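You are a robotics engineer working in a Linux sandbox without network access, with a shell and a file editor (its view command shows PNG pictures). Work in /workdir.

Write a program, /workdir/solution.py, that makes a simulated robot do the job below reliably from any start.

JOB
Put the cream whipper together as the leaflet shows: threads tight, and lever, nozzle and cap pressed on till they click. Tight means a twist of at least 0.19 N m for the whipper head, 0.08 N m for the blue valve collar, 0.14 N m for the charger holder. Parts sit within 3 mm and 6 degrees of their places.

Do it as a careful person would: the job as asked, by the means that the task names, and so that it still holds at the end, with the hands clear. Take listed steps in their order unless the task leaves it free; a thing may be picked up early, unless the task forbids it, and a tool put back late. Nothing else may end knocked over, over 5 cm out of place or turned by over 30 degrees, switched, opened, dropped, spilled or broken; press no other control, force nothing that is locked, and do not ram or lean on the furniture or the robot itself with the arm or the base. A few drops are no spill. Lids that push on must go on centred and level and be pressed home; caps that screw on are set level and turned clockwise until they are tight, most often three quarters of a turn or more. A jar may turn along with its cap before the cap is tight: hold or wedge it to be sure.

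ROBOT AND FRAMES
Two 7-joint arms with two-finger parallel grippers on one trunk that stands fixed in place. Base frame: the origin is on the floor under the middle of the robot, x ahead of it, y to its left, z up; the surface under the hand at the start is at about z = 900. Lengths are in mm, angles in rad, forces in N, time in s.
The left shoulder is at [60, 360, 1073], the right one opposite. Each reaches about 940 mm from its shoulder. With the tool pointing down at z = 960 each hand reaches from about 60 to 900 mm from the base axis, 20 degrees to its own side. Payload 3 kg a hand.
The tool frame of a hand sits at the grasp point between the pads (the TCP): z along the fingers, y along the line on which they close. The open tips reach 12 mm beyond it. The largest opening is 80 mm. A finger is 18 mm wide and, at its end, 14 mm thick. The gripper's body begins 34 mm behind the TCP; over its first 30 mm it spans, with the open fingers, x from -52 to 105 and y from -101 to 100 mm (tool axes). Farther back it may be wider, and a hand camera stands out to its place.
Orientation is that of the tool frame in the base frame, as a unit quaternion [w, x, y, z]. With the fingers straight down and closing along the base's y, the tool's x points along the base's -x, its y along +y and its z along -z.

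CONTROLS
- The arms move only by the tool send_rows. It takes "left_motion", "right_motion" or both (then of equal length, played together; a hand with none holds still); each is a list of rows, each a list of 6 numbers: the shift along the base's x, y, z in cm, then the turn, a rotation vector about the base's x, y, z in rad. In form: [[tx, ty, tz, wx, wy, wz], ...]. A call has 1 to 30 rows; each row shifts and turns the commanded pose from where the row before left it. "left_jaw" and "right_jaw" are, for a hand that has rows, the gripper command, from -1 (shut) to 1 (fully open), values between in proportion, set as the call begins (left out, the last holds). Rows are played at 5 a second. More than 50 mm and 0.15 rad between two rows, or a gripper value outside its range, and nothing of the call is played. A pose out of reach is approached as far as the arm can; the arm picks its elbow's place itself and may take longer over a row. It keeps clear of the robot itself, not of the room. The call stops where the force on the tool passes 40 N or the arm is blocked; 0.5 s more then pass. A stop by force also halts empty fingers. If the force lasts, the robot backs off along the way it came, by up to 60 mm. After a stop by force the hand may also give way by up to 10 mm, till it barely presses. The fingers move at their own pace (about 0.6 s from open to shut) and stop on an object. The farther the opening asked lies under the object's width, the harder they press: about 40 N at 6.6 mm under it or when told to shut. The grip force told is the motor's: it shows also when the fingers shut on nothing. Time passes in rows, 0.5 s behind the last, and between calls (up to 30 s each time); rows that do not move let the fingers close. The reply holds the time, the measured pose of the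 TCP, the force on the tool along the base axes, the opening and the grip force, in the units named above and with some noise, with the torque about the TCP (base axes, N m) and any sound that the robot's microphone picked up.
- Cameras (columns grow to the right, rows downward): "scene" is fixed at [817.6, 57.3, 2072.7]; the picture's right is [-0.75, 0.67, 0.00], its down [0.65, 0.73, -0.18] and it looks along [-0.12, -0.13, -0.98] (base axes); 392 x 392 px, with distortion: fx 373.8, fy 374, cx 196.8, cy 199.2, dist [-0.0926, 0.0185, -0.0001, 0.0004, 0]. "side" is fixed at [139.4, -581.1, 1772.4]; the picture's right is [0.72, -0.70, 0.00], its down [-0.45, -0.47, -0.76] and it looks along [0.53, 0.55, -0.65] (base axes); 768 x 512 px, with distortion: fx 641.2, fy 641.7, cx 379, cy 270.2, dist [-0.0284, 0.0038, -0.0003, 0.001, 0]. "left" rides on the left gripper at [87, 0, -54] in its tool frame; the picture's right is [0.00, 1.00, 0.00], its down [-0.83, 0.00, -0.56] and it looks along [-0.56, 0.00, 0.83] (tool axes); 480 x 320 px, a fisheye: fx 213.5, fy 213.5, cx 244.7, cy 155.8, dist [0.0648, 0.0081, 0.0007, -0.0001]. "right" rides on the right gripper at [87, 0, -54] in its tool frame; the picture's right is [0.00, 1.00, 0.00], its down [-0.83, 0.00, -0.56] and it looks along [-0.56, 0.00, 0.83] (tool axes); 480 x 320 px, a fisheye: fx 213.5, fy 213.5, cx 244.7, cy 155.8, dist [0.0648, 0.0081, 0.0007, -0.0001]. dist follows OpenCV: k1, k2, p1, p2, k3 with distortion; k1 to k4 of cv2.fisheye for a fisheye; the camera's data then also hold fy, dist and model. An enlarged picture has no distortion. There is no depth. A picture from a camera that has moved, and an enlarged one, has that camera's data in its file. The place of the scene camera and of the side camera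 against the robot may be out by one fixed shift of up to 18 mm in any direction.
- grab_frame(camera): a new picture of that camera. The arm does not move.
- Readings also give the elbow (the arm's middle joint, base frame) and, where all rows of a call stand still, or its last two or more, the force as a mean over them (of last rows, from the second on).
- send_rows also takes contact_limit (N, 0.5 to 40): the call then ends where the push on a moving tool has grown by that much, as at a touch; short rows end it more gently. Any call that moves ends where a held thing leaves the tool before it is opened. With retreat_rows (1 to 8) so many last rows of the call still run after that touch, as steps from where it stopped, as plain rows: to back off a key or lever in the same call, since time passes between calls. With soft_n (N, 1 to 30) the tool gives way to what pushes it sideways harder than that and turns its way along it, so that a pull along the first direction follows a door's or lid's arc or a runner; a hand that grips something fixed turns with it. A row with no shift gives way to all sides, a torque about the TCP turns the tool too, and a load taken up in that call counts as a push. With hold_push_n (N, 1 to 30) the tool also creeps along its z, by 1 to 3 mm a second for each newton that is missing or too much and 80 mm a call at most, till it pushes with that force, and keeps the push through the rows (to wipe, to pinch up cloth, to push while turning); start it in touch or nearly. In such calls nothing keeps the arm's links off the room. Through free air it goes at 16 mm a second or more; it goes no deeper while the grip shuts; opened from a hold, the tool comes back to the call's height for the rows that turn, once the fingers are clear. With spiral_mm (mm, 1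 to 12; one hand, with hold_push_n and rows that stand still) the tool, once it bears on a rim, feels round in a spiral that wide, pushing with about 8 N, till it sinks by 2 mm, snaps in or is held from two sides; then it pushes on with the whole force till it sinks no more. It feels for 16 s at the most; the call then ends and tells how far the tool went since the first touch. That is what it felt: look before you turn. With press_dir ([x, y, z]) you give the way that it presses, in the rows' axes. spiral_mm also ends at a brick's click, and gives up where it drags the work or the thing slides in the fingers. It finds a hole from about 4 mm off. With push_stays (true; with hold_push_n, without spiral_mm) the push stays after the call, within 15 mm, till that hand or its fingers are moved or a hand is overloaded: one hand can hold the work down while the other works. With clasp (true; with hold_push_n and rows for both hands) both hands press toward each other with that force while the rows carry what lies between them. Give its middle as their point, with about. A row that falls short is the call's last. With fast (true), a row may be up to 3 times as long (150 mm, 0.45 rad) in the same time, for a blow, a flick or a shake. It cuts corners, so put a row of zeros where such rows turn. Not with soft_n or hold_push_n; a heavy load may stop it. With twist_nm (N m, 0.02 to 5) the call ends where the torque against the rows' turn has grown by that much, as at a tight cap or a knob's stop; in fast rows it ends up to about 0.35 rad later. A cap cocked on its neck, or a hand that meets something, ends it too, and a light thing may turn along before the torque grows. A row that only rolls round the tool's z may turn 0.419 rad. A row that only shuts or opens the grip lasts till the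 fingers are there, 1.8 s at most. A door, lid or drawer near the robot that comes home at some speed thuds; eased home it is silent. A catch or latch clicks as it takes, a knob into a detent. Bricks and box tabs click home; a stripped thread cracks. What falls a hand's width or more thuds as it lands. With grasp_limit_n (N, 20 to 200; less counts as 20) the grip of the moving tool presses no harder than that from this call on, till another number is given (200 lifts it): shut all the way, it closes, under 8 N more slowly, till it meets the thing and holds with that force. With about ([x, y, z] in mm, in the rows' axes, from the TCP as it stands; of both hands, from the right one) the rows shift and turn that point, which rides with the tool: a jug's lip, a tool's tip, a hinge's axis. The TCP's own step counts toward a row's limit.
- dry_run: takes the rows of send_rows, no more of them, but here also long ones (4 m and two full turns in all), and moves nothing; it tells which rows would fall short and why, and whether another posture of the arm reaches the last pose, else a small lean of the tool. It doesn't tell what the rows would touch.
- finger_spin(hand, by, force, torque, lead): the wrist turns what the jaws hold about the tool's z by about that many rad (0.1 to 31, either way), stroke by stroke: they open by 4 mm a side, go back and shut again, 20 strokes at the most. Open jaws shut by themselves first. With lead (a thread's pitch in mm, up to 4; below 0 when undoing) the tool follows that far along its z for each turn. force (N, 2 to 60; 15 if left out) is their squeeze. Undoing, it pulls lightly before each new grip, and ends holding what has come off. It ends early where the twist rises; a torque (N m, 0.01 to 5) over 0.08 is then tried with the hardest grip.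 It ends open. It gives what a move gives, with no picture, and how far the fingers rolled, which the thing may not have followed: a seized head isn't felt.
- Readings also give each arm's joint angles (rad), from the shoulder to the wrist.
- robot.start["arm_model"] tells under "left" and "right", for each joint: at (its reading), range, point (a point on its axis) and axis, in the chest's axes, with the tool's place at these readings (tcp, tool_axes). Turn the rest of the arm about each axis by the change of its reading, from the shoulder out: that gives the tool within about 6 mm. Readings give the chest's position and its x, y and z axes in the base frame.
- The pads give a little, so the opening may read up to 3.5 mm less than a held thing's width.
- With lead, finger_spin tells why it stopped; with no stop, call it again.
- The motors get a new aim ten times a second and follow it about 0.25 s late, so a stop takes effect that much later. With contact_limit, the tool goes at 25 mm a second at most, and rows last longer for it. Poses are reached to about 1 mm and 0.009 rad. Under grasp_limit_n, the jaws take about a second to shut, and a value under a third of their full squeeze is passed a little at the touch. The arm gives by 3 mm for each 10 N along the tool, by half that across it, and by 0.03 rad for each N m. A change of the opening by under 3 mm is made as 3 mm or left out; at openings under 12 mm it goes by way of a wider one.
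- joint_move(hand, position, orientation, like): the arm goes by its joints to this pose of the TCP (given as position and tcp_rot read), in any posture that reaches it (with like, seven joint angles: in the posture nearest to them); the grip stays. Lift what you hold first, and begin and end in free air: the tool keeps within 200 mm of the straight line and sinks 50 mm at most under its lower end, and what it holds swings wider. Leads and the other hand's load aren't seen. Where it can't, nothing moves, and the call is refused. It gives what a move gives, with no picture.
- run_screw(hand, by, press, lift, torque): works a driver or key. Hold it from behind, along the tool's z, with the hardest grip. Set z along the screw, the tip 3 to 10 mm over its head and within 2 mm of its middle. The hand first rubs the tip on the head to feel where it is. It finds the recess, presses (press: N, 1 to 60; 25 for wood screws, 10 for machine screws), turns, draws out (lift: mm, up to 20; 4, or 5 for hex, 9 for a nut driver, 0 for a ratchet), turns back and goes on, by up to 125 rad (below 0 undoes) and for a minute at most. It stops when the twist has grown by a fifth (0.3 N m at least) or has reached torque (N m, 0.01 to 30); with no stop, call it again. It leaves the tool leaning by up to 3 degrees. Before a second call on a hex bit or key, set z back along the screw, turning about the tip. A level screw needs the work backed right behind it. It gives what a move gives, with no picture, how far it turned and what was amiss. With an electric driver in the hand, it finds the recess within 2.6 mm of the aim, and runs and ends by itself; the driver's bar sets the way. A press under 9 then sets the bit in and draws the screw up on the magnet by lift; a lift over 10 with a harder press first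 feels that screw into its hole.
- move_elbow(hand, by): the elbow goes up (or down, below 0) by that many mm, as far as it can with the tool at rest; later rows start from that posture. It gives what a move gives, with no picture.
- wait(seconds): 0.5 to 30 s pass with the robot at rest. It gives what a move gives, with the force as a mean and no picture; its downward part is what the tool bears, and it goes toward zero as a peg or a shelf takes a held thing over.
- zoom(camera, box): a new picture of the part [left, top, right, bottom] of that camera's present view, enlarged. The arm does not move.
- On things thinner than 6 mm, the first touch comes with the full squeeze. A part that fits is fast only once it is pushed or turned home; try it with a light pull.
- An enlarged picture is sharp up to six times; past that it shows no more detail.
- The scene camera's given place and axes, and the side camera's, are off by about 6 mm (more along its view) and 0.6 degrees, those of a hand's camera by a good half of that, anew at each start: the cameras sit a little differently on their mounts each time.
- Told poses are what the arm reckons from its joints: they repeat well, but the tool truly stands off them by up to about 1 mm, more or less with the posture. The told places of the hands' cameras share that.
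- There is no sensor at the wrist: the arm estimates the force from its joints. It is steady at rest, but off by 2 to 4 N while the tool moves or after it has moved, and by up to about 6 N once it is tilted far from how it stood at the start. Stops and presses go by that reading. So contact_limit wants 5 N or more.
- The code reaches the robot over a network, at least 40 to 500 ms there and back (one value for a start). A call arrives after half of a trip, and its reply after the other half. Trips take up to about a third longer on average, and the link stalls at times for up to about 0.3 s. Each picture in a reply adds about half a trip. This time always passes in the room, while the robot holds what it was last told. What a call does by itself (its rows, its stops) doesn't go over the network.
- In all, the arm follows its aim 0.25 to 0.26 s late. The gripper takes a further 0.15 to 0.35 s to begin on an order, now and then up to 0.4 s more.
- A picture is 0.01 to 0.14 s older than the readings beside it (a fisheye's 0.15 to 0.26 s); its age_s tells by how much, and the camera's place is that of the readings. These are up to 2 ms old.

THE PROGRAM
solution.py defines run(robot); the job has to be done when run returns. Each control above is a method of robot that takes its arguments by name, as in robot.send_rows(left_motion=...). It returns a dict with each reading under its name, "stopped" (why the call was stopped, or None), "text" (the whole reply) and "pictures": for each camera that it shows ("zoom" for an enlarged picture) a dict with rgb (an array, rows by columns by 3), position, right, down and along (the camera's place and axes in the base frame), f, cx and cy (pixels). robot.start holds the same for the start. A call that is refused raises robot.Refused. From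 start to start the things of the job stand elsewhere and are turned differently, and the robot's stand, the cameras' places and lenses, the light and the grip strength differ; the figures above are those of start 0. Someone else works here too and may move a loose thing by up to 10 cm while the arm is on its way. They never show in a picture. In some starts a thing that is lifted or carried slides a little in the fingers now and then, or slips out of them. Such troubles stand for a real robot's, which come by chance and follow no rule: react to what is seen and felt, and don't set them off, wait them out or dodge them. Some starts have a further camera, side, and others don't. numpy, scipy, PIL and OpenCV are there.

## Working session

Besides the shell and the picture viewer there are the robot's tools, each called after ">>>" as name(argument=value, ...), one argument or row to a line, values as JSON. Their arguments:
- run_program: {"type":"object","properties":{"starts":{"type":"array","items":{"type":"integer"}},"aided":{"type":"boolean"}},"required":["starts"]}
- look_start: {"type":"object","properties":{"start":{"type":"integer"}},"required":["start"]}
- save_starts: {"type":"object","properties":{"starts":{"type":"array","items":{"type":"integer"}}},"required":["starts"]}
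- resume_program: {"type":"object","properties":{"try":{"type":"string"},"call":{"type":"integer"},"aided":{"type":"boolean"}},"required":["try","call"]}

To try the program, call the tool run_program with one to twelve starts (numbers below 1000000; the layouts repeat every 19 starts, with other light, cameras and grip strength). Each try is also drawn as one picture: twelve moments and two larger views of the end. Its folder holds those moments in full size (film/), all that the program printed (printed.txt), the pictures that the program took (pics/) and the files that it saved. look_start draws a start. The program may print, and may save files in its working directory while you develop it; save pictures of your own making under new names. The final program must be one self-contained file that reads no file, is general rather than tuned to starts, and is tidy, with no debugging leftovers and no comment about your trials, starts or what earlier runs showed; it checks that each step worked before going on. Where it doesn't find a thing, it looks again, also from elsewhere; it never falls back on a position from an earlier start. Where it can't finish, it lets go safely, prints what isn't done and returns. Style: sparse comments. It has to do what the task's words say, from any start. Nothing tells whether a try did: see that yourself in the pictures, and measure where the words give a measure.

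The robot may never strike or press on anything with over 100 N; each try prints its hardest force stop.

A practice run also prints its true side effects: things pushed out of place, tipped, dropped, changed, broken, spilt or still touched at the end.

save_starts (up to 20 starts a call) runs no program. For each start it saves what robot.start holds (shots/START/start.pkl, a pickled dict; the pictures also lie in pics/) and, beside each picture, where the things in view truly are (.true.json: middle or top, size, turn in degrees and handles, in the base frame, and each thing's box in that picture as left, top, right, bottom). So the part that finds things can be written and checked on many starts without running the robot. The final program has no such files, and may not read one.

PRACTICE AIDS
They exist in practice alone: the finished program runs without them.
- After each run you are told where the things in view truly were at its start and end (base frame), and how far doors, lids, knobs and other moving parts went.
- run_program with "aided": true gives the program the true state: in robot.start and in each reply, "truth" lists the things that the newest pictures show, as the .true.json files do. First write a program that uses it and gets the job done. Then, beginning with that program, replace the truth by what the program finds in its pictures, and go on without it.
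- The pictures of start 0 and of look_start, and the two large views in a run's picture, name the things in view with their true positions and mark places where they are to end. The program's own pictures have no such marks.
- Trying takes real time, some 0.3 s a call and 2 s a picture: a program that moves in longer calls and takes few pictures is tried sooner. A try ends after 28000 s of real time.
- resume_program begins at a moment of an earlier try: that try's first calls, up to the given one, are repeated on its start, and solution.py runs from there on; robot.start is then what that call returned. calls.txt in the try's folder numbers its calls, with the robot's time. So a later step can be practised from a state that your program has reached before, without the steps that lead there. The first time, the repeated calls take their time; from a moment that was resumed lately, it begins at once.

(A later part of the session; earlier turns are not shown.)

```bash
cd /workdir && cat src/a_geom.py src/b_vision.py
```

```text
"""Puts the cream whipper together: one hand holds the bottle while the other fits the parts."""
from collections import namedtuple
from contextlib import suppress
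from dataclasses import dataclass

import cv2
import numpy as np
from scipy.spatial import ConvexHull
from scipy.spatial.transform import Rotation

COUNTER = 900.0
BOARD = COUNTER + 64.0
UP = np.array([0.0, 0.0, 1.0])


# Poses are 4 x 4 matrices in mm; angles are in degrees unless they go to the robot.

def frame(position=(0, 0, 0), axes=np.eye(3)):
    pose = np.eye(4)
    pose[:3, :3], pose[:3, 3] = axes, position
    return pose


def shift(x=0.0, y=0.0, z=0.0):
    return frame((x, y, z))


def twist(step):
    return frame(step[:3], cv2.Rodrigues(np.array(step[3:], float))[0])


def turn(x=0.0, y=0.0, z=0.0):
    return twist(np.radians([0, 0, 0, x, y, z]))


def inverse(pose):
    return frame(-pose[:3, 3] @ pose[:3, :3], pose[:3, :3].T)


def apply(pose, points):
    return np.asarray(points) @ pose[:3, :3].T + pose[:3, 3]


def moved_to(pose, position):
    return frame(position, pose[:3, :3])


def step_between(start, end):
    spin = Rotation.from_matrix(end[:3, :3] @ start[:3, :3].T).as_rotvec()
    return np.r_[end[:3, 3] - start[:3, 3], spin]


def stepped(pose, step):
    return frame(pose[:3, 3] + step[:3], twist(step)[:3, :3] @ pose[:3, :3])


def norm(vector):
    return np.linalg.norm(vector, axis=-1)


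def unit(vector):
    return vector / np.maximum(norm(vector), 1e-9)[..., None]


def bearing(vector):
    return np.degrees(np.arctan2(vector[1], vector[0]))


def wrap(angle):
    return (angle + 180) % 360 - 180


def tilt(pose):
    return np.degrees(np.arccos(np.clip(pose[2, 2], -1, 1)))


def upright(pose):
    return shift(*pose[:3, 3]) @ turn(z=bearing(pose[:3, 0]))


DOWN = turn(y=180)
LEVEL = frame(axes=[[0, 0, 1], [0, -1, 0], [1, 0, 0]])


class Piece:
    """A convex piece of a thing; rims are further edges on its top, as (radius, centre)."""

    def __init__(self, colour, corners, rims=()):
        self.colour, self.corners, self.rims = colour, np.array(corners, float), rims
        self.planes = np.unique(ConvexHull(self.corners).equations.round(4), axis=0)


def circle(radius, centre, count=40):
    angles = np.linspace(0, 2 * np.pi, count, endpoint=False)
    return np.c_[np.cos(angles), np.sin(angles), 0 * angles] * radius + centre


def lathe(colour, *profile, at=(0, 0), rims=()):
    corners = np.vstack([circle(r, (*at, z)) for r, z in profile])
    return Piece(colour, corners, [(r, (*at, profile[-1][1])) for r in rims])


def block(xs, ys, zs):
    return np.array([(x, y, z) for x in xs for y in ys for z in zs], float)


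VALVE_BOSS, CHARGER_BOSS, PIN = (0, 15.7), (0, -15.2), (-19.7, 0)
SHAPES = {
    'bottle': [lathe('steel', (30.3, 0), (30.3, 107.5), (28.3, 115.5), (23.2, 122.4)),
               lathe('steel', (22.1, 122.4), (22.1, 137.7), rims=(22, 18.2))],
    'gasket': [lathe('red', (16.3, 0), (16.3, 8)), lathe('red', (21.5, 8), (21.5, 11))],
    'head': [lathe('black', (29.2, 0), (29.2, 23.5), (25.6, 26.8)),
             lathe('steel', (9.05, 26.8), (9.05, 37), at=VALVE_BOSS, rims=(6.6,)),
             lathe('steel', (9.6, 26.8), (9.6, 37), at=CHARGER_BOSS, rims=(7.25,)),
             lathe('steel', (3, 26.8), (3, 35), (2.2, 36.8), at=PIN)],
    'valve': [lathe('brass', (4.25, 0), (5.15, 11.5)), lathe('brass', (6, 11.5), (6, 23.5), (5, 25.6))],
    'collar': [lathe('blue', (12.5, 0), (12.5, 25.5), (10.1, 27.5)),
               lathe('blue', (5.6, 27.5), (5.6, 36.4), (4.5, 38.2))],
    'lever': [lathe('blue', (6.55, 0), (6.55, 12.3), (5.6, 16)),
              Piece('blue', np.vstack([block([x], [-y, y], [0.6, 8.2]) for x, y in
                                       ((-4, 5.05), (-39.9, 7.1), (-42.3, 5.8), (-43.7, 3.4))]))],
    'charger': [lathe('steel', (4.3, 0), (4.3, 11.1)),
                lathe('steel', (4.3, 11.1), (7.45, 15.4), (9, 21.3), (9, 58), (7.4, 62.9), (3.1, 65.6))],
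    'holder': [lathe('black', (13, 0), (13.45, 65), (12.2, 70.2), (7.6, 72.3))],
    'nozzle': [lathe('white', (9.6, 0), (9.6, 12), (9, 24), (5.5, 44.1))],
    'cap': [lathe('red', (9.55, 0), (9.55, 12.6), (6, 16))],
}
CUPS = {'valve': [lathe('wood', (10, 0), (10, 8.5))], 'charger': [lathe('wood', (12, 0), (12, 11.5))]}

# seat: the part's final place from the bottle's foot; rest: how far above it the part rests unfastened;
# entered: how far above it the part is past the rim; pinch: where it is gripped; width: its width there.
Part = namedtuple('Part', 'seat rest entered pinch width')
PARTS = {
    'gasket': Part((0, 0, 130), 0, 7.5, (0, 0, 9), 43),
    'head': Part((0, 0, 123), 8, 11.3, (0, 0, 15), 58.4),
    'valve': Part((*VALVE_BOSS, 148), 0, 7, (0, 0, 21), 12),
    'collar': Part((*VALVE_BOSS, 149.5), 4.5, 7.5, (0, 0, 20), 25),
    'lever': Part((*PIN, 149.5), 0.5, 5, (-6, 0, 8), 13),
    'charger': Part((*CHARGER_BOSS, 148), 0, 6, (0, 0, 46), 18),
    'holder': Part((*CHARGER_BOSS, 149.5), 4.5, 7.5, (0, 0, 52), 26.6),
    'nozzle': Part((*VALVE_BOSS, 177.5), 2.5, 6, (0, 0, 19), 19),
    'cap': Part((*VALVE_BOSS, 213), 2, 5, (0, 0, 8), 19),
}
# pitch in mm, tight in N m, and the grip (N) at which the fingers slip before the thread could strip.
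Thread = namedtuple('Thread', 'turns pitch tight grip')
THREADS = {'head': Thread(2.5, 3, 0.19, 26), 'collar': Thread(3, 1.5, 0.08, 28),
           'holder': Thread(3, 1.5, 0.14, 36)}
PUSH_FITS = ('lever', 'nozzle', 'cap')
KEYED = ('head', 'lever')


def placed(pieces, pose):
    return [Piece(piece.colour, apply(pose, piece.corners), [(r, apply(pose, at)) for r, at in piece.rims])
            for piece in pieces]


def cloud(pieces, pose=np.eye(4)):
    """Points all over the surface of the pieces."""
    lines = [np.linspace(piece.corners, np.roll(piece.corners, 40, 0), 3, endpoint=False) for piece in pieces]
    return apply(pose, np.hstack(lines).reshape(-1, 3))


def bounds(pieces, pose=np.eye(4)):
    points = cloud(pieces, pose)
    return points.min(0), points.max(0)


# Seeing: the outlines of the known shapes are fitted to the edges in the hand cameras' pictures.

MOUNT = frame((87, 0, -54), np.transpose([[0, 1, 0], [-0.8276, 0, -0.5613], [-0.5613, 0, 0.8276]]))
MOUNT_SLACK = np.array([3, 3, 6, 0.007, 0.007, 0.007])
CONTRAST = {'red': (0, 1, 0.3), 'blue': (0, -0.9, 0.9), 'brass': (0, 0.3, -1), 'black': (-1, 0, 0)}
WOOD = (4.8, 0.2, -0.33)
AREAS = {'gasket': 1050, 'collar': 650, 'lever': 550, 'holder': 1300, 'head': 1900, 'cap': 300,
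         'bottle': 6300, 'valve': 160, 'nozzle': 450, 'charger': 330}
FAIR, GOOD, SURE = 0.3, 0.4, 0.6
Match = namedtuple('Match', 'points normals edges scale quality')


def tones(rgb):
    """Brightness, red over green and blue over green, all as logarithms."""
    logs = np.log(cv2.GaussianBlur(rgb.astype(np.float32), (0, 0), 0.8) + 8)
    return np.dstack([logs.mean(2), logs[..., 0] - logs[..., 1], logs[..., 2] - logs[..., 1]])


def sample(image, pixels):
    pixels = np.ascontiguousarray(pixels, np.float32)
    return cv2.remap(image, pixels, None, cv2.INTER_LINEAR, borderMode=cv2.BORDER_REPLICATE)


def camera_axes(picture):
    return np.c_[picture['right'], picture['down'], picture['along']]


class Camera:
    """A hand camera; the error of its mount is learnt from several views of one thing."""

    def __init__(self, picture):
        self.lens = picture
        self.error = np.zeros(6)
        self.weight = np.diag(MOUNT_SLACK ** -2)
        self.calibrated = False

    def pixels(self, points):
        angle = np.arctan2(norm(points[..., :2]), points[..., 2])
        radius = angle * np.polyval([*self.lens['dist'][::-1], 1], angle ** 2) * self.lens['f']
        return unit(points[..., :2]) * radius[..., None] + (self.lens['cx'], self.lens['cy'])


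@dataclass
class Body:
    """A shape at a pose; slack is how far it may be off along and about the given axes."""
    pieces: list
    pose: np.ndarray
    slack: tuple = (3, 3, 0, 0, 0, 0)
    axes: np.ndarray = None
    quality: float = 0.0

    def __post_init__(self):
        if self.axes is None:
            self.axes = shift(*self.pose[:3, 3])
        self.sigma = np.maximum(self.slack, 0.01) * np.repeat([1, np.pi / 180], 3)
        self.guess, self.offset = self.pose, np.zeros(6)

    def displace(self, offset):
        self.offset = offset
        self.pose = self.axes @ twist(offset) @ inverse(self.axes) @ self.guess


def blocked(eye, points, piece, pose):
    """Which of the points have the piece between them and the eye."""
    back = inverse(pose)
    eye = apply(back, eye)
    rate = (apply(back, points) - eye) @ piece.planes[:, :3].T + 1e-12
    crossing = -(piece.planes[:, :3] @ eye + piece.planes[:, 3]) / rate
    return np.where(rate < 0, crossing, 0).max(1) < np.where(rate > 0, crossing, 1).min(1).clip(max=1)


def spread_along(loop, pixels, spacing):
    """Evenly spaced points on a closed line, with its outward normals in the picture."""
    sides = np.roll(pixels, -1, 0) - pixels
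    ends = np.r_[0, np.cumsum(norm(sides))]
    marks = np.arange(0, ends[-1] - 1e-3, max(spacing, ends[-1] / 400))
    side = np.searchsorted(ends, marks, 'right') - 1
    share = (marks - ends[side]) / norm(sides)[side]
    normals = unit(sides[side][:, ::-1] * (1, -1))
    normals *= np.sign(np.sum(normals * (pixels[side] - pixels.mean(0))))
    return loop[side] + (np.roll(loop, -1, 0) - loop)[side] * share[:, None], normals


class View:
    """An enlarged picture; screens are bodies that may hide what is looked for."""

    def __init__(self, picture, camera, tcp):
        self.camera, self.f = camera, picture['f']
        self.centre = np.array([picture['cx'], picture['cy']])
        self.tones = tones(picture['rgb'])
        self.size = np.array(self.tones.shape[1::-1])
        self.tool = frame(tcp, camera_axes(picture) @ MOUNT[:3, :3].T)
        self.screens = []

    @property
    def pose(self):
        return self.tool @ MOUNT @ twist(self.camera.error)

    def pixels(self, points):
        local = apply(inverse(self.pose), points)
        return local[..., :2] / np.maximum(local[..., 2:], 5) * self.f + self.centre

    def point(self, pixel, height):
        ray = (pixel - self.centre) / self.f @ self.pose[:3, :2].T + self.pose[:3, 2]
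        return self.pose[:3, 3] + ray * (height - self.pose[2, 3]) / np.minimum(ray[..., 2:], -1e-3)

    def scale(self, point):
        return self.f / max(apply(inverse(self.pose), point)[2], 30)

    def shows_any(self, pixel, bodies):
        """Whether the pixel lies on one of the bodies or screens."""
        far = self.point(pixel + block((-3, 0, 3), (-3, 0, 3), [0])[:, :2], COUNTER)
        return any(blocked(self.pose[:3, 3], far, piece, body.pose).any()
                   for body in (*bodies, *self.screens) for piece in body.pieces)

    def outline(self, body, others=()):
        """The body's visible outline: points, normals in the picture and expected contrasts."""
        eye, found = self.pose[:3, 3], []
        for piece in body.pieces:
            corners = apply(body.pose, piece.corners)
            hull = cv2.convexHull(self.pixels(corners).astype(np.float32), returnPoints=False)
            loops = [corners[hull.ravel()]]
            if apply(inverse(body.pose), eye)[2] > piece.corners[:, 2].max() + 20:
                loops += [apply(body.pose, circle(*rim)) for rim in piece.rims]
            for loop in loops:
                spacing = np.clip(self.scale(loop.mean(0)), 2, 5)
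                points, normals = spread_along(loop, self.pixels(loop), spacing)
                pixels = self.pixels(points)
                keep = ((pixels > 6) & (pixels < self.size - 7)).all(1)
                beside = points + 0.4 * normals @ self.pose[:3, :2].T
                for owner in (body, *others, *self.screens):
                    for screen in owner.pieces:
                        if screen is not piece:
                            alike = screen.colour == piece.colour and piece.colour in CONTRAST
                            ends = beside + unit(beside - eye) * (200 if alike else -1)
                            keep &= ~blocked(eye, ends, screen, owner.pose)
                contrast = np.tile(CONTRAST.get(piece.colour, (0, 0, 0)), (len(points), 1))
                found.append(np.c_[points, normals, contrast][keep])
        return np.split(np.vstack(found), [3, 5], axis=1)


def edge_strength(image, pixels, normals, contrast, reach):
    change = sample(image, pixels - reach * normals) - sample(image, pixels + reach * normals)
    plain = np.sqrt(change ** 2 @ np.float32([1, 4, 4]))
    return np.maximum(np.einsum('ijk,jk->ij', change, contrast), plain * np.where(contrast.any(1), 0.3, 1))


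def fair_shares(normals):
    """Weights that give the top, bottom and sides of an outline a like say."""
    quarter = np.round(bearing(normals.T) / 90).astype(int) % 4
    shares = 1 / (np.bincount(quarter)[quarter] + 0.04 * len(normals))
    return shares / shares.sum()


def align(view, body, others=()):
    """Searches the body's slack for the pose at which its outline stands out best."""
    points, normals, contrast = view.outline(body, others)
    if len(points) < 12:
        return
    chosen = np.searchsorted(np.cumsum(fair_shares(normals)), np.linspace(0, 0.999, 100))
    points, normals, contrast = points[chosen], normals[chosen], contrast[chosen]
    scale = view.scale(points.mean(0))
    local = apply(inverse(body.axes), points)
    dice = np.random.default_rng(0)
    best = np.zeros((1, 6))
    for count, width, reach in ((1200, 1.3, 1.6), (700, 0.3, 0.9), (400, 0.08, 0.5)):
        trials = np.vstack([best, best[np.arange(count) % len(best)] + dice.normal(0, width, (count, 6))])
        offsets = trials * body.sigma
        moved = local @ Rotation.from_rotvec(-offsets[:, 3:]).as_matrix() + offsets[:, None, :3]
        image = cv2.GaussianBlur(view.tones, (0, 0), 0.5 * reach * scale)
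        pixels = view.pixels(apply(body.axes, moved))
        strength = edge_strength(image, pixels, normals, contrast, max(1, reach * scale))
        score = np.tanh(strength / 0.6).mean(1) - 0.002 * (trials ** 2) @ (np.array(body.slack) > 0)
        best = trials[np.argsort(-score)[:12]]
    body.displace(best[0] * body.sigma)


def match_edges(view, body, others, reach):
    """Pairs outline points, in the body's frame, with the strongest edge within reach (mm)."""
    points, normals, contrast = view.outline(body, others)
    if len(points) < 12:
        return Match(points[:0], normals[:0], normals[:0], 1.0, 0.0)
    scale = max(view.scale(points.mean(0)), 4)
    steps = np.linspace(-reach, reach, 33)
    pixels = view.pixels(points) + scale * steps[:, None, None] * normals
    strength = edge_strength(view.tones, pixels, normals, contrast, 1.2)
    peak = strength.argmax(0)
    good = (abs(steps[peak]) < reach) & (strength.max(0) > 0.07)
    edges = pixels[peak, np.arange(len(peak))]
    return Match(apply(inverse(body.pose), points[good]), normals[good], edges[good], scale,
                 fair_shares(normals) @ (good & (abs(steps[peak]) < 0.3)))


def fit(views, body, others=()):
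    """Refines the body's pose by least squares; several views refine the camera's mount too."""
    camera, calibrate = views[0].camera, len(views) > 1
    before = camera.error
    prior = np.zeros((12, 12))
    prior[:6, :6] = np.diag(body.sigma ** -2)
    prior[6:, 6:] = camera.weight * (1 if calibrate else 1e9)
    if calibrate:
        starts = [fit_loosely(view, body, 1 if camera.calibrated else 5, others) for view in views]
    else:
        align(views[0], body, others)
        starts = [body]
    matches = [match_edges(view, start, others, 0.9) for view, start in zip(views, starts)]
    for tolerances, reach in (((20, 1, 0.3), 0.8), ((0.2, 0.2), 0.5), ((0.15, 0.15), 1.0)):
        for tolerance in tolerances:
            system, pull = prior.copy(), prior @ np.r_[body.offset, camera.error - before]
            for view, match in zip(views, matches):
                slopes, misses = linearise(view, body, match)
                weights = 3 / (1 + (misses / tolerance) ** 2)
                system += slopes.T @ (slopes * weights[:, None])
                pull += slopes.T @ (misses * weights)
            change = np.linalg.solve(system, pull)
            body.displace(body.offset - change[:6])
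            camera.error = camera.error - change[6:]
        matches = [match_edges(view, body, others, reach) for view in views]
    body.quality = min(match.quality for match in matches)
    if calibrate and body.quality > GOOD:
        camera.weight = np.linalg.inv(np.linalg.inv(system)[6:, 6:] + np.diag(MOUNT_SLACK / 12) ** 2)
        camera.calibrated = True
    else:
        camera.error = before
    return body


def fit_loosely(view, body, height_slack, others):
    """Fits in two rounds, with the height left free to take up the error of the camera's place."""
    slack = np.maximum(body.slack, (0, 0, height_slack, 0, 0, 0))
    first = fit([view], Body(body.pieces, body.pose, slack), others)
    if first.quality < 0.2:
        return first
    return best_of([first, fit([view], Body(body.pieces, first.pose, slack / 2), others)])


def linearise(view, body, match):
    """The edges' misses (mm) and their slopes against the body's offset and the camera's error."""
    world = apply(body.pose, match.points)
    local = apply(inverse(view.pose), world)
    misses = ((view.pixels(world) - match.edges) * match.normals).sum(1) / match.scale
    depth = -(match.normals * local[:, :2]).sum(1) / local[:, 2]
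    slope = np.c_[match.normals, depth] * view.f / local[:, 2:] / match.scale
    push = slope @ view.pose[:3, :3].T @ body.axes[:3, :3]
    lever = apply(inverse(body.axes), world) - body.offset[:3]
    return np.c_[push, np.cross(lever, push), -slope, -np.cross(local, slope)], misses


def finger_pieces(opening):
    """The two fingers in the tool frame, a little larger than they are."""
    pieces = []
    for side in (-1, 1):
        pad, knuckle = (side * (opening / 2 + np.array(ys)) for ys in ((-0.3, 15), (12, 30)))
        pieces.append(Piece('finger', block((-10, 10), pad, (-10, 13))))
        pieces.append(Piece('finger', np.r_[block((-11, 11), pad + (side * 8, 0), [0]),
                                            block((-12, 12), knuckle, [-34])]))
    return pieces


def best_of(bodies):
    return max(bodies, key=lambda body: body.quality)


def best_turn(views, name, pieces, pose, slack, others=()):
    """The body, turned about its axis as the named part may be, that suits the views best."""
    bodies = []
    for spin, angles in resting_poses(name, False):
        fits = [fit(views[:1], Body(pieces, pose @ spin, (*slack, angles[2])), others)]
        fits += [fit([view], Body(pieces, fits[0].pose, (*slack, angles[2] / 8)), others) for view in views[1:]]
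        bodies.append(Body(pieces, best_of(fits).pose, fits[-1].slack,
                           quality=np.mean([body.quality for body in fits])))
    return best_of(bodies)


def resting_poses(name, overturned):
    """The ways in which a part may stand, or lie, as (orientation, slack of its three angles)."""
    around = [turn(z=yaw) for yaw in range(0, 360, 45)]
    if not overturned:
        return [(pose, (0, 0, 15)) for pose in around] if name in KEYED else [(np.eye(4), (0, 0, 0))]
    rolls = (90, 180, 270) if name == 'lever' else (90, 30) if name in CUPS else (90,)
    poses = [pose @ turn(x=roll) for roll in rolls for pose in around]
    poses += [pose @ turn(x=180) for pose in around[:8 if name == 'head' else 1]]
    return [(pose, (15, 15, 15) if tilt(pose) < 45 else (4, 4, 15)) for pose in poses]


def recognise(view, name, pixel, floor, overturned, others):
    """The best fit of a part that shows at the pixel and rests at the height of the floor."""
    bodies = []
    for pose, angles in resting_poses(name, overturned):
        low, high = bounds(SHAPES[name], pose)
        mirrors_wood = name in ('bottle', 'charger') and not overturned
        seen = low + (high - low) * (0.5, 0.5, 0.8 if mirrors_wood else 0.55)
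        pose = moved_to(pose, view.point(pixel, floor + seen[2] - low[2]) - seen)
        cup = [Body(CUPS[name], pose)] if name in CUPS and not overturned else []
        body = fit_loosely(view, Body(SHAPES[name], pose, (7, 7, 0, *angles)), 3, others + cup)
        lowest = min(cloud(body.pieces, body.pose), key=lambda point: point[2])
        landed = shift(*view.point(view.pixels(lowest), floor) - lowest) @ body.pose
        bodies.append(Body(body.pieces, landed, (5, 5, int(overturned), *angles), quality=body.quality))
    return best_of(bodies)


def patches(view, name, board, floor):
    """Pixels at the middles of patches that have the part's colour and about its size."""
    rows, columns = np.mgrid[:view.size[1], :view.size[0]]
    ground = view.point(np.dstack([columns, rows]), BOARD)
    on_board = board.margin(ground) > 5
    light, red, blue = np.moveaxis(cv2.GaussianBlur(view.tones, (0, 0), 0.8), 2, 0)
    wood = np.median(view.tones[on_board & (red - blue > 0.25)], axis=0) if on_board.any() else WOOD
    grey = (red - blue < wood[1] - wood[2] - 0.22) & (red - blue > -0.35)
    black = (light < wood[0] - 0.7) & (red - blue < wood[1] - wood[2] - 0.1) & (red - blue > -0.35)
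    mask = {'red': red - wood[1] > 0.45,
            'blue': red - blue < -0.35,
            'brass': (blue < wood[2] - 0.3) & (red - wood[1] < 0.4),
            'black': black,
            'white': grey & ~black,
            'steel': grey}[SHAPES[name][0].colour]
    mask &= ~on_board if floor < BOARD else on_board
    count, _, stats, middles = cv2.connectedComponentsWithStats(mask.astype(np.uint8))
    found = []
    for index in range(1, count):
        area = stats[index, cv2.CC_STAT_AREA] / view.scale(view.point(middles[index], floor + 20)) ** 2
        found.append((abs(np.log(area / AREAS[name])), index))
    return [middles[index] for misfit, index in sorted(found)[:6] if misfit < 1.3]


class Board:
    """The wooden board, as the largest wood-coloured rectangle in the hand cameras' pictures."""

    def __init__(self, pictures):
        xs, ys = np.mgrid[200:1200:4, -900:900:4]
        ground = np.dstack([xs, ys, 0 * xs + BOARD])
        wood = np.zeros(xs.shape, bool)
        for picture in pictures:
            local = (ground - picture['position']) @ camera_axes(picture)
            pixels = Camera(picture).pixels(local)
            light, red, blue = np.moveaxis(sample(tones(picture['rgb']), pixels), 2, 0)
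            inside = ((pixels > 0) & (pixels < picture['rgb'].shape[1::-1])).all(2)
            wood |= inside & (light > 4.3) & (red - blue > 0.3) & (red < 0.45) & (blue < -0.17)
        wood = cv2.morphologyEx(wood.astype(np.uint8), cv2.MORPH_OPEN, np.ones((9, 9)))
        blobs = cv2.findContours(wood, cv2.RETR_EXTERNAL, cv2.CHAIN_APPROX_NONE)[0]
        rim = max(blobs, key=cv2.contourArea, default=np.zeros((1, 1, 2), int))[:, 0]
        centre, size, angle = cv2.minAreaRect(ground[rim[:, 1], rim[:, 0], :2].astype(np.float32))
        if abs(wrap(2 * angle)) > 90:
            size, angle = size[::-1], angle - 90
        self.pose = shift(*centre, BOARD) @ turn(z=wrap(2 * angle) / 2)
        self.half = np.array(size) / 2

    def margin(self, points):
        """How far inside the board's edge the points lie, seen from above."""
        return (self.half - abs(apply(inverse(self.pose), points)[..., :2])).min(-1)

    def floor(self, points):
        return np.where(self.margin(points) > -10, BOARD, COUNTER)


def pose_in_hand(view, name, held, others=()):
    """Where a held part is in the tool frame: as it was, unless a slid pose fits clearly better."""
    def tried(change, slack):
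        return fit([view], Body(SHAPES[name], view.tool @ change @ held, slack, view.tool), others)

    def distance(body):
        return norm(cloud(SHAPES[name], body.pose) - cloud(SHAPES[name], view.tool @ held)).max()

    fits = [tried(np.eye(4), (0.7, 0.5, 0.7, 0.2, 0.3, 0.5))]
    fits += [tried(turn(y=slant) @ shift(z=drop), (0.7, 0.5, 3, 0.2, 2.5, 1))
             for drop in (1, 7, 14, 21) for slant in (-15, -7, 0, 7, 15)]
    same = max([body.quality for body in fits if distance(body) < 2.5], default=0)
    best = best_of(fits)
    if best.quality > max(same + 0.14, 0.5):
        return inverse(view.tool) @ best.pose, best.quality
    return held, same
```

```bash
cd /workdir && cat src/c_arm.py
```

```text
# Moving.

REACH = 705
SIDE_POSTURE = [0.7, 0.1, 0.1, 2.35, -2.2, 1.1, -0.55]
STILL = np.zeros(6)


class Setback(Exception):
    """Something went wrong that another attempt may put right."""


def hand_boxes(opening):
    """Boxes, as (low, high) in the tool frame, round the body, camera, wrist and fingers."""
    boxes = [((-52, -101, -140), (40, 101, -34)), ((40, -30, -100), (105, 30, -34)),
             ((-60, -60, -260), (60, 60, -140))]
    for half_width, thickness, back, front in ((9, 14, -10, 12), (11, 28, -34, -10)):
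        for near in (opening / 2, -opening / 2 - thickness):
            boxes.append(((-half_width, near, back), (half_width, near + thickness, front)))
    return np.array(boxes, float)


def box_points(boxes, spacing=20):
    return np.vstack([block(*(np.linspace(a, b, int((b - a) / spacing) + 2) for a, b in zip(*box)))
                      for box in boxes])


def clearance(pose, boxes, points):
    local = apply(inverse(pose), points)[:, None]
    return np.maximum(boxes[:, 0] - local, local - boxes[:, 1]).max(2).min(initial=100)


def hand_yaw(pose):
    return wrap(bearing(pose[:3, 1]) - 90)


def lean(pose):
    return 180 - tilt(pose)


def pointing_down(position, yaw=0.0):
    return shift(*position) @ turn(z=yaw) @ DOWN


def at_height(pose, height):
    return moved_to(pose, (*pose[:2, 3], height))


class Arm:
    """One arm; load names the part in its fingers, and held is that part's pose in the tool frame."""

    def __init__(self, robot, name):
        self.robot, self.name, self.reply = robot, name, robot.start
        self.side = 1 if name == 'left' else -1
        self.shoulder = np.array([60.0, 360.0 * self.side, 1073.0])
        self.park = pointing_down((430, 400 * self.side, 1260))
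        self.camera = Camera(robot.start['pictures'][name])
        self.load, self.held, self.clicked = None, np.eye(4), False

    def reading(self, key):
        return self.reply[f'{self.name}_{key}']

    @property
    def pose(self):
        w, x, y, z = self.reading('tcp_rot')
        return frame(self.reading('position'), Rotation.from_quat([x, y, z, w]).as_matrix())

    @property
    def foot(self):
        return (self.pose @ self.held)[:3, 3]

    def holds(self, name):
        if name == 'gasket':
            return self.reading('finger_force') > 0.8
        return self.reading('finger_force') > 3 and abs(self.reading('opening') + 1 - PARTS[name].width) < 4

    def stretch(self, pose):
        """The distance from the shoulder to the wrist with the tool at this pose."""
        shoulder = apply(inverse(pose), self.shoulder)
        return np.hypot(shoulder[2] + 207, norm(shoulder[:2]) - 88)

    def within_reach(self, pose):
        while self.stretch(pose) > REACH:
            pose = shift(*3 * unit(self.shoulder[:2] - pose[:2, 3])) @ pose
        return pose

    def easy_yaw(self, position):
        """The yaw at which the last joint is in the middle of its range."""
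        return bearing(position - self.shoulder) - 45 * self.side

    def roll_of(self, pose):
        return wrap(hand_yaw(pose) - self.easy_yaw(pose[:3, 3]))

    def reaches(self, *poses):
        return all(self.stretch(pose) <= REACH and abs(self.roll_of(pose)) < 152 - lean(pose) / 2
                   for pose in poses)

    def play(self, steps, jaw=None, **options):
        """Sends steps (mm and rad) as rows; returns why they were stopped, if they were."""
        options[f'{self.name}_motion'] = (np.array(steps) / np.repeat([10, 1], 3)).tolist()
        if jaw is not None:
            options[f'{self.name}_jaw'] = min(jaw / 40 - 1, 1)
        self.reply = self.robot.send_rows(**options)
        self.clicked |= any(line.startswith('heard') and ('snap' in line or 'click' in line)
                            for line in self.reply['text'].splitlines())
        if self.load and not self.holds(self.load):
            self.load = None
            raise Setback('it slipped out of the fingers')
        return self.reply['stopped']

    def go(self, *poses, pace=45, **options):
        """Moves through the poses, by pace mm a row; returns whether a touch ended the move."""
        path = []
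        for start, end in zip([self.pose, *poses], poses):
            step = step_between(start, end)
            count = int(max(norm(step[:3]) / pace, norm(step[3:]) / 0.12)) + 1
            path += [stepped(start, step * (index + 1) / count) for index in range(count)]
        for _ in range(len(path) // 29 + 4):
            batch = path[:29]
            steps = [step_between(*pair) for pair in zip([self.pose, *batch], batch)]
            stopped = self.play([*steps, STILL], **options)
            if stopped and 'left the tool' in stopped:
                self.play([STILL, STILL])
                path = path[np.argmin([norm(step_between(self.pose, pose)) for pose in batch]):]
            elif stopped and 'contact_limit' in options:
                return True
            elif stopped or norm(self.pose[:3, 3] - batch[-1][:3, 3]) > 15:
                raise Setback(f'the {self.name} arm fell short ({stopped})')
            else:
                path = path[29:]
            if not path:
                return False
        raise Setback(f'the {self.name} arm keeps being stopped')

    def travel(self, target, height, **options):
        """Goes to the target by way of the given height, rolling the way that the wrist allows."""
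        start, end = (self.within_reach(at_height(pose, max(height, pose[2, 3]))) for pose in (self.pose, target))
        way = [start, end, target]
        if abs(self.roll_of(start) - self.roll_of(end)) > 120:
            half = (start[:3, 3] + end[:3, 3]) / 2
            yaw = self.easy_yaw(half) + (self.roll_of(start) + self.roll_of(end)) / 2
            way.insert(1, self.within_reach(pointing_down(half, yaw)))
        self.go(*way, pace=30 if self.load else 42, **options)

    def grip(self, opening, **options):
        self.play([STILL], jaw=opening, **options)

    def release(self, opening):
        self.load = None
        self.grip(opening)

    def roll(self, angle, jaw, pitch=0.0, **options):
        """Sets the jaws, then turns about the vertical, following a thread of the given pitch."""
        count = int(abs(angle) / 23) + 1
        step = np.array([0, 0, pitch * angle / 360, 0, 0, np.radians(angle)]) / count
        self.play([STILL] + [step] * count, jaw=jaw, **options)

    def press(self, force, travel):
        """Pushes down by stages until a click, the force or the travel is reached, then eases off."""
        start, idle, pushed = self.pose[2, 3], self.reading('force')[2], 0
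        while (not self.clicked and pushed < 24 and start - self.pose[2, 3] < travel
               and self.reading('force')[2] - idle < force):
            if self.play([(0, 0, -1, 0, 0, 0)] * 2):
                return
            pushed += 2
        self.play([(0, 0, pushed - (start - self.pose[2, 3]), 0, 0, 0)])

    def change_posture(self, pose, like):
        x, y, z, w = Rotation.from_matrix(pose[:3, :3]).as_quat().tolist()
        self.reply = self.robot.joint_move(hand=self.name, position=pose[:3, 3].tolist(),
                                           orientation=[w, x, y, z], like=list(like))

    def view(self, box):
        picture = self.robot.zoom(camera=self.name, box=[float(edge) for edge in box])['pictures']['zoom']
        view = View(picture, self.camera, self.reading('position'))
        view.screens = [Body(finger_pieces(self.reading('opening')), view.tool)]
        return view

    def look(self, points, margin=12):
        """An enlarged picture of the points, with a margin (mm) round them."""
        local = apply(inverse(self.pose @ MOUNT), points)
        pixels = self.camera.pixels(local)
        half = np.ptp(pixels, axis=0).max() / 2 + margin * self.camera.lens['f'] / norm(local).mean()
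        half = np.clip(half, 39, 130)
        size = np.array(self.camera.lens['rgb'].shape[1::-1])
        centre = np.clip((pixels.min(0) + pixels.max(0)) / 2, half, size - half)
        return self.view([*centre - half, *centre + half])
```

```bash
cd /workdir && cat -n src/d_job.py | sed -n 1,330p
```

```text
     1	
     2	
     3	# The job.
     4	
     5	HOLD_HEIGHT = BOARD + 55
     6	WIDE_BOX = (95, 5, 395, 205)
     7	BOTTLE_BOX = np.array([((-55, -31, -29), (200, 31, 33))])
     8	
     9	
    10	def hold_pose(position):
    11	    return moved_to(LEVEL, (position[0] - 2, position[1], HOLD_HEIGHT))
    12	
    13	
    14	def grasps(name, body, floor):
    15	    """Tool poses that pinch the part across its axis, with a cost that is least for the plain grasp."""
    16	    axis, pinch = body.pose[:3, 2], apply(body.pose, PARTS[name].pinch)
    17	    if name == 'lever':
    18	        yaws = bearing(body.pose[:3, 0]) + np.array([0, 180])
    19	    else:
    20	        yaws = bearing(axis) + np.array([0, 180]) if tilt(body.pose) > 12 else range(0, 360, 15)
    21	    for yaw in yaws:
    22	        for slant in range(-42, 43, 6):
    23	            tool = pointing_down(pinch, yaw) @ turn(y=slant) @ shift(z=-6)
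    24	            tips = apply(tool, block((-9, 9), [0], [12]))[:, 2].min()
    25	            skew = np.degrees(np.arccos(np.clip(-tool[:3, 2] @ axis, -1, 1)))
    26	            if skew < 68:
    27	                yield 10 * skew + abs(wrap(yaw)) / 5, shift(z=max(floor + 2 - tips, 0)) @ tool
    28	
    29	
    30	class Job:
    31	    """Keeps track of the whipper and of the loose parts while the arms fit one part after another."""
    32	
    33	    def __init__(self, robot):
    34	        self.robot = robot
    35	        self.arms = [Arm(robot, 'left'), Arm(robot, 'right')]
    36	        self.board = Board([robot.start['pictures'][arm.name] for arm in self.arms])
    37	        self.loose, self.cups, self.done = {}, [], []
    38	        self.whipper = None
    39	        self.worker, self.holder = self.arms[0], None
    40	
    41	    def seat(self, name):
    42	        return self.whipper.pose @ shift(*PARTS[name].seat)
    43	
    44	    def bodies(self, but=None):
    45	        loose = [body for name, body in self.loose.items() if name != but]
    46	        return loose + [self.whipper] * bool(self.whipper)
    47	
    48	    def clutter(self, but=None):
    49	        bodies = [body for name, body in self.loose.items() if name != but] + self.cups
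    50	        return np.vstack([np.zeros((0, 3))] + [cloud(body.pieces, body.pose)[::3] for body in bodies])
    51	
    52	    def station(self, position):
    53	        """Points on the whipper and on the hand that holds it, were the bottle at this position."""
    54	        whipper = cloud(self.whipper.pieces, moved_to(self.whipper.pose, position))
    55	        return np.r_[whipper[::3], apply(hold_pose(position), box_points(hand_boxes(60)))]
    56	
    57	    def safe_height(self, arm):
    58	        """A height of the tool at which it and its load pass over everything."""
    59	        top = bounds(self.whipper.pieces, self.whipper.pose)[1][2] if self.whipper else 0
    60	        hang = bounds(SHAPES[arm.load], arm.held)[1][2] + 25 if arm.load else 30
    61	        return max(top, HOLD_HEIGHT + 105) + hang
    62	
    63	    # Finding things.
    64	
    65	    def scan(self, arm, spot, names, yaw=0.0, floors=(BOARD,)):
    66	        """Looks down at the area round the spot and notes those of the named parts that it finds."""
    67	        height = max(BOARD + 246, self.safe_height(arm))
    68	        arm.travel(arm.within_reach(pointing_down((*spot[:2], height), yaw) @ shift(x=60)), height, jaw=80)
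    69	        wide, views = arm.view(WIDE_BOX), {}
    70	        for floor, overturned in [(floor, overturned) for floor in floors for overturned in (False, True)]:
    71	            for name in [name for name in AREAS if name in names and name not in self.loose]:
    72	                found = []
    73	                for pixel in patches(wide, name, self.board, floor):
    74	                    if wide.shows_any(pixel, self.bodies()) or overturned and len(names) > 1:
    75	                        continue
    76	                    point = wide.point(pixel, floor)
    77	                    key = tuple(pixel // 20)
    78	                    if key not in views:
    79	                        views[key] = arm.look([point], 130 if name == 'bottle' else 95)
    80	                    view = views[key]
    81	                    found.append(recognise(view, name, view.pixels(point), floor, overturned,
    82	                                           self.bodies() + self.cups))
    83	                if found and best_of(found).quality > (GOOD if name in ('bottle', 'head', 'charger') else SURE):
    84	                    self.loose[name] = best_of(found)
    85	
    86	    def survey(self, names):
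    87	        """Searches the board, and then from other sides also the counter round it, for the parts."""
    88	        if self.holder:
    89	            self.withdraw(self.worker)
    90	            self.let_go()
    91	        for ahead, yaw in ((0, 0), (-150, 0), (0, 60), (100, -30)):
    92	            for arm, offsets in zip(self.arms, ((0.6,), (0, -0.6))):
    93	                for offset in offsets:
    94	                    if any(name not in self.loose for name in names):
    95	                        spot = apply(self.board.pose, (ahead, offset * self.board.half[1], 0))
    96	                        self.scan(arm, spot, names, -yaw * arm.side, (BOARD, COUNTER)[:1 + bool(ahead)])
    97	                self.withdraw(arm)
    98	            if names[0] in self.loose:
    99	                return
   100	        raise Setback(f'the {names[0]} is nowhere to be seen')
   101	
   102	    def find(self, name, near):
   103	        """Looks for a part that has gone astray: where it was last, on the whipper, then everywhere."""
   104	        if near is not None:
   105	            self.scan(self.worker, near, [name], floors=(BOARD, COUNTER))
   106	            if name not in self.loose and norm(near - self.seat(name)[:3, 3] - 80 * UP) < 130:
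   107	                body = self.on_seat(name, self.views_from_above(self.worker, self.whipper))
   108	                if body.quality > GOOD:
   109	                    self.loose[name] = body
   110	            if name not in self.loose:
   111	                self.scan(self.worker, near, [name], -100 * self.worker.side, (BOARD, COUNTER))
   112	        if name not in self.loose:
   113	            self.survey([name])
   114	
   115	    def on_seat(self, name, views):
   116	        """The best fit of the part where it would rest on the whipper."""
   117	        pose = self.seat(name) @ shift(z=PARTS[name].rest + 2)
   118	        return best_turn(views, name, SHAPES[name], pose, (2, 2, 4, 3, 3), [self.whipper])
   119	
   120	    def views_from_above(self, arm, body):
   121	        """Two pictures of the body, with the hand turned a quarter between them."""
   122	        over = np.array([*body.pose[:2, 3], self.safe_height(arm)])
   123	        poses = [arm.within_reach(pointing_down(over, yaw - 15 * arm.side)) for yaw in (-50, 50)]
   124	        views = []
   125	        for pose in sorted(poses, key=lambda pose: abs(arm.roll_of(pose) - arm.roll_of(arm.pose))):
   126	            arm.travel(pose, over[2], jaw=80)
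   127	            points = cloud(body.pieces, body.pose)
   128	            views.append(arm.look(points[points[:, 2] > points[:, 2].max() - 110], 20))
   129	        return views
   130	
   131	    def inspect(self, arm, views=None):
   132	        """Measures where the whipper stands and how its head is turned."""
   133	        views = views or self.views_from_above(arm, self.whipper)
   134	        slack = (3, 3, 0, 0, 0, 4) if self.holder and arm.camera.calibrated else (6, 6, 0, 0, 0, 4)
   135	        body = fit(views, Body(self.whipper.pieces, self.whipper.pose, slack))
   136	        self.whipper.quality = body.quality
   137	        if body.quality > FAIR:
   138	            self.whipper.pose = body.pose
   139	
   140	    # Holding the bottle.
   141	
   142	    def withdraw(self, arm):
   143	        if norm(step_between(arm.pose, arm.park)) > 10:
   144	            arm.travel(arm.park, self.safe_height(arm))
   145	
   146	    def let_go(self):
   147	        arm, self.holder = self.holder, None
   148	        if arm:
   149	            arm.release(80)
   150	            back = at_height(arm.pose, max(arm.pose[2, 3], HOLD_HEIGHT + 2)) @ shift(z=-70)
   151	            arm.go(back, pace=20)
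   152	            arm.go(shift(-80, 60 * arm.side) @ at_height(back, BOARD + 186))
   153	            arm.change_posture(arm.park, self.robot.start[f'{arm.name}_joint angles'])
   154	
   155	    def take_hold(self, arm):
   156	        """Grips the bottle from the robot's side, low enough to leave its top free."""
   157	        if self.holder is arm:
   158	            return
   159	        self.let_go()
   160	        self.withdraw(self.worker)
   161	        self.inspect(arm)
   162	        if self.whipper.quality < FAIR:
   163	            self.find_whipper(arm)
   164	        hold = hold_pose(self.whipper.pose[:3, 3])
   165	        ready = at_height(hold, BOARD + 186) @ shift(z=-150)
   166	        arm.travel(pointing_down(ready[:3, 3] + (0, 100 * arm.side, 100)), self.safe_height(arm))
   167	        arm.change_posture(ready, SIDE_POSTURE)
   168	        self.holder = arm
   169	        arm.go(hold @ shift(z=-70), jaw=80)
   170	        if not arm.go(hold, pace=5, contact_limit=10):
   171	            arm.grip(0, grasp_limit_n=200)
   172	        if abs(arm.reading('opening') - 59) > 4:
   173	            self.let_go()
   174	            raise Setback('the hand missed the bottle')
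   175	        self.whipper.quality = 0
   176	
   177	    def find_whipper(self, arm):
   178	        """Looks round the place where the whipper stood."""
   179	        self.scan(arm, self.whipper.pose[:3, 3], [])
   180	        wide, offsets = arm.view(WIDE_BOX), np.arange(-100, 101, 25)
   181	        tries = [Body(self.whipper.pieces, shift(*offset) @ self.whipper.pose, (10, 10, 0, 0, 0, 20))
   182	                 for offset in block(offsets, offsets, [0]) if norm(offset) < 115]
   183	        self.whipper.pose = best_of([fit([wide], body) for body in tries]).pose
   184	        self.inspect(arm)
   185	        if self.whipper.quality < FAIR:
   186	            raise Setback('the bottle is not where it stood')
   187	
   188	    def spots(self):
   189	        """The bottle's place, and those along the board's near edge to which it can be slid freely."""
   190	        here, clutter = self.whipper.pose[:3, 3], self.clutter()
   191	        boxes = np.r_[hand_boxes(60), BOTTLE_BOX]
   192	        least = min(clearance(hold_pose(here), boxes, clutter) - 1, 10)
   193	        along = np.arange(100 - self.board.half[1], self.board.half[1] - 100, 15)
   194	        edge = apply(self.board.pose, block([55 - self.board.half[0]], along, [0]))
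   195	        return [here] + [spot for spot in edge if self.holder.stretch(hold_pose(spot)) < REACH - 80
   196	                         and all(clearance(hold_pose(point), boxes, clutter) > least
   197	                                 for point in np.linspace(here, spot, int(norm(spot - here) / 15) + 2))]
   198	
   199	    def workable(self, spot, name):
   200	        """Whether the working hand reaches over the whipper with the part, were the bottle at the spot."""
   201	        height = self.safe_height(self.holder) + PARTS[name].pinch[2] + 5
   202	        return self.worker.stretch(pointing_down((*spot[:2], height))) < REACH - 25
   203	
   204	    def slide_bottle(self, spot):
   205	        arm, way = self.holder, spot - self.whipper.pose[:3, 3]
   206	        if norm(way) > 1:
   207	            start = at_height(moved_to(LEVEL, arm.pose[:3, 3]), HOLD_HEIGHT)
   208	            end = shift(*way[:2]) @ start
   209	            arm.go(shift(z=3) @ start, shift(z=3) @ end, end, pace=20)
   210	            arm.grip(65)
   211	            arm.grip(0)
   212	            self.whipper.pose, self.whipper.quality = shift(*way[:2]) @ self.whipper.pose, 0
   213	
   214	    # Picking up.
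   215	
   216	    def possible_grasps(self, arm, name):
   217	        body, boxes = self.loose[name], hand_boxes(PARTS[name].width + 16)
   218	        outline, clutter = box_points(boxes[:3], 40), self.clutter(but=name)
   219	        found = []
   220	        for cost, tool in grasps(name, body, self.board.floor(body.pose[:3, 3])):
   221	            hand = apply(tool, outline)
   222	            if arm.reaches(tool, tool @ shift(z=-40)) and (hand[:, 2] > self.board.floor(hand) + 3).all():
   223	                room = clearance(tool, boxes, clutter)
   224	                if room > 1:
   225	                    found.append((cost + 10 * max(5 - room, 0), tool))
   226	        return found
   227	
   228	    def plan_pick(self, name):
   229	        """Chooses a hand and a grasp, and has the other hand hold the bottle where it leaves room."""
   230	        across = self.loose[name].pose[1, 3] - self.whipper.pose[1, 3]
   231	        for arm, other in sorted([self.arms, self.arms[::-1]],
   232	                                 key=lambda pair: -pair[0].side * across - 120 * (pair[1] is self.holder)):
   233	            options = self.possible_grasps(arm, name)
   234	            if options:
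   235	                break
   236	        else:
   237	            raise Setback('no hand can grip it where it is')
   238	        self.worker = arm
   239	        self.take_hold(other)
   240	        here, boxes = self.whipper.pose[:3, 3], hand_boxes(PARTS[name].width + 16)
   241	        station = self.station(here)
   242	        spots = [(min(norm(spot - here), 20 + norm(spot - here) / 10) + 40 * (not self.workable(spot, name)), spot)
   243	                 for spot in self.spots()]
   244	        plans = [(cost + effort, tool, spot) for cost, tool in options for effort, spot in spots]
   245	        for _, tool, spot in sorted(plans, key=lambda plan: plan[0]):
   246	            way_in = (tool, tool @ shift(z=-40), shift(z=80) @ tool @ shift(z=-40))
   247	            if all(clearance(pose, boxes, station + spot - here) > 10 for pose in way_in):
   248	                self.slide_bottle(spot)
   249	                return tool
   250	        raise Setback('there is no room to grip it')
   251	
   252	    def pick(self, name):
   253	        tool = self.plan_pick(name)
   254	        arm, seen = self.worker, self.loose[name]
   255	        if self.whipper.quality < FAIR and self.workable(self.whipper.pose[:3, 3], name):
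   256	            self.inspect(arm)
   257	        views = [] if arm.camera.calibrated else self.views_from_above(arm, seen)
   258	        arm.travel(tool @ shift(z=-40), self.safe_height(arm), jaw=PARTS[name].width + 16)
   259	        views.append(arm.look(cloud(seen.pieces, seen.pose), 18))
   260	        body = fit(views, Body(seen.pieces, seen.pose, seen.slack), self.bodies(but=name) + self.cups)
   261	        if body.quality < FAIR:
   262	            raise Setback('it is no longer where it was seen')
   263	        self.loose[name] = body
   264	        options = [pose for _, pose in grasps(name, body, self.board.floor(body.pose[:3, 3]))]
   265	        self.close_on(name, min(options, key=lambda pose: norm(step_between(tool, pose)[3:])))
   266	        arm.go(arm.pose @ shift(z=-25), pace=12)
   267	
   268	    def close_on(self, name, tool):
   269	        arm, pose = self.worker, self.loose[name].pose
   270	        arm.go(tool @ shift(z=-28))
   271	        arm.go(tool @ shift(z=-6), pace=5, contact_limit=9)
   272	        arm.go(tool, pace=3, contact_limit=8)
   273	        if norm(arm.pose[:3, 3] - tool[:3, 3]) > 4:
   274	            raise Setback('the fingers met something on the way to it')
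   275	        arm.grip(27 if name == 'gasket' else 0, grasp_limit_n=200)
   276	        if not arm.holds(name):
   277	            raise Setback('the fingers did not get it')
   278	        held = inverse(moved_to(tool, arm.pose[:3, 3])) @ pose
   279	        arm.load, arm.held = name, shift(y=-apply(held, PARTS[name].pinch)[1]) @ held
   280	
   281	    # Fitting.
   282	
   283	    def placement(self, name, held):
   284	        """The tool's pose, from the seat, at which the held part is home and the hand has most room."""
   285	        arm, seat, part = self.worker, self.seat(name), PARTS[name]
   286	        station, boxes = self.station(self.whipper.pose[:3, 3]), hand_boxes(part.width + 7)
   287	        options = []
   288	        for spin in [0] if name == 'lever' else range(0, 360, 15):
   289	            tool = shift(z=part.entered) @ seat @ turn(z=spin) @ inverse(held)
   290	            righted = pointing_down(tool[:3, 3], hand_yaw(tool)) if name in THREADS else tool
   291	            room = min(clearance(pose, boxes, station) for pose in (tool, righted))
   292	            if room > -1 and arm.reaches(at_height(tool, self.safe_height(arm))):
   293	                inward = -tool[:2, 2] @ unit(tool[:2, 3] - arm.shoulder[:2])
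   294	                options.append((abs(hand_yaw(tool)) / 30 - min(room, 8) + 6 * inward, spin))
   295	        if not options:
   296	            raise Setback('the hand has no room to set it on')
   297	        return turn(z=min(options)[1]) @ inverse(held)
   298	
   299	    def bring(self, name):
   300	        """Carries the part over its seat and looks at both; returns the tool's pose for setting it on."""
   301	        arm, here = self.worker, self.whipper.pose[:3, 3]
   302	        if not self.workable(here, name):
   303	            arm.travel(arm.within_reach(at_height(arm.pose, self.safe_height(arm))), 0)
   304	            spots = sorted(self.spots(), key=lambda spot: norm(spot - here))
   305	            self.slide_bottle(next((spot for spot in spots if self.workable(spot, name)), here))
   306	        for _ in range(3):
   307	            placement = self.placement(name, arm.held)
   308	            height = self.safe_height(arm)
   309	            arm.travel(at_height(self.seat(name) @ placement, height), height)
   310	            view = arm.look(cloud(SHAPES[name], arm.pose @ shift(z=8) @ arm.held), 18)
   311	            held, _ = pose_in_hand(view, name, arm.held, [self.whipper])
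   312	            if held is arm.held:
   313	                break
   314	            arm.held = held
   315	        load = Body(SHAPES[name], view.tool @ arm.held)
   316	        points = cloud(self.whipper.pieces, self.whipper.pose)
   317	        slack = (1, 1, 0, 0, 0, 0.3) if self.whipper.quality > FAIR else (2, 2, 0, 0, 0, 1)
   318	        view = arm.look(points[points[:, 2] > BOARD + 105])
   319	        body = fit([view], Body(self.whipper.pieces, self.whipper.pose, slack), [load])
   320	        if body.quality > FAIR:
   321	            self.whipper.pose = body.pose
   322	        return self.seat(name) @ placement
   323	
   324	    def lower(self, name, home):
   325	        """Lowers the part until it bears, feeling for the way in if it is on a rim; whether it got in."""
   326	        arm, part = self.worker, PARTS[name]
   327	
   328	        def entered():
   329	            return arm.foot[2] - self.seat(name)[2, 3] < part.entered
   330	
```

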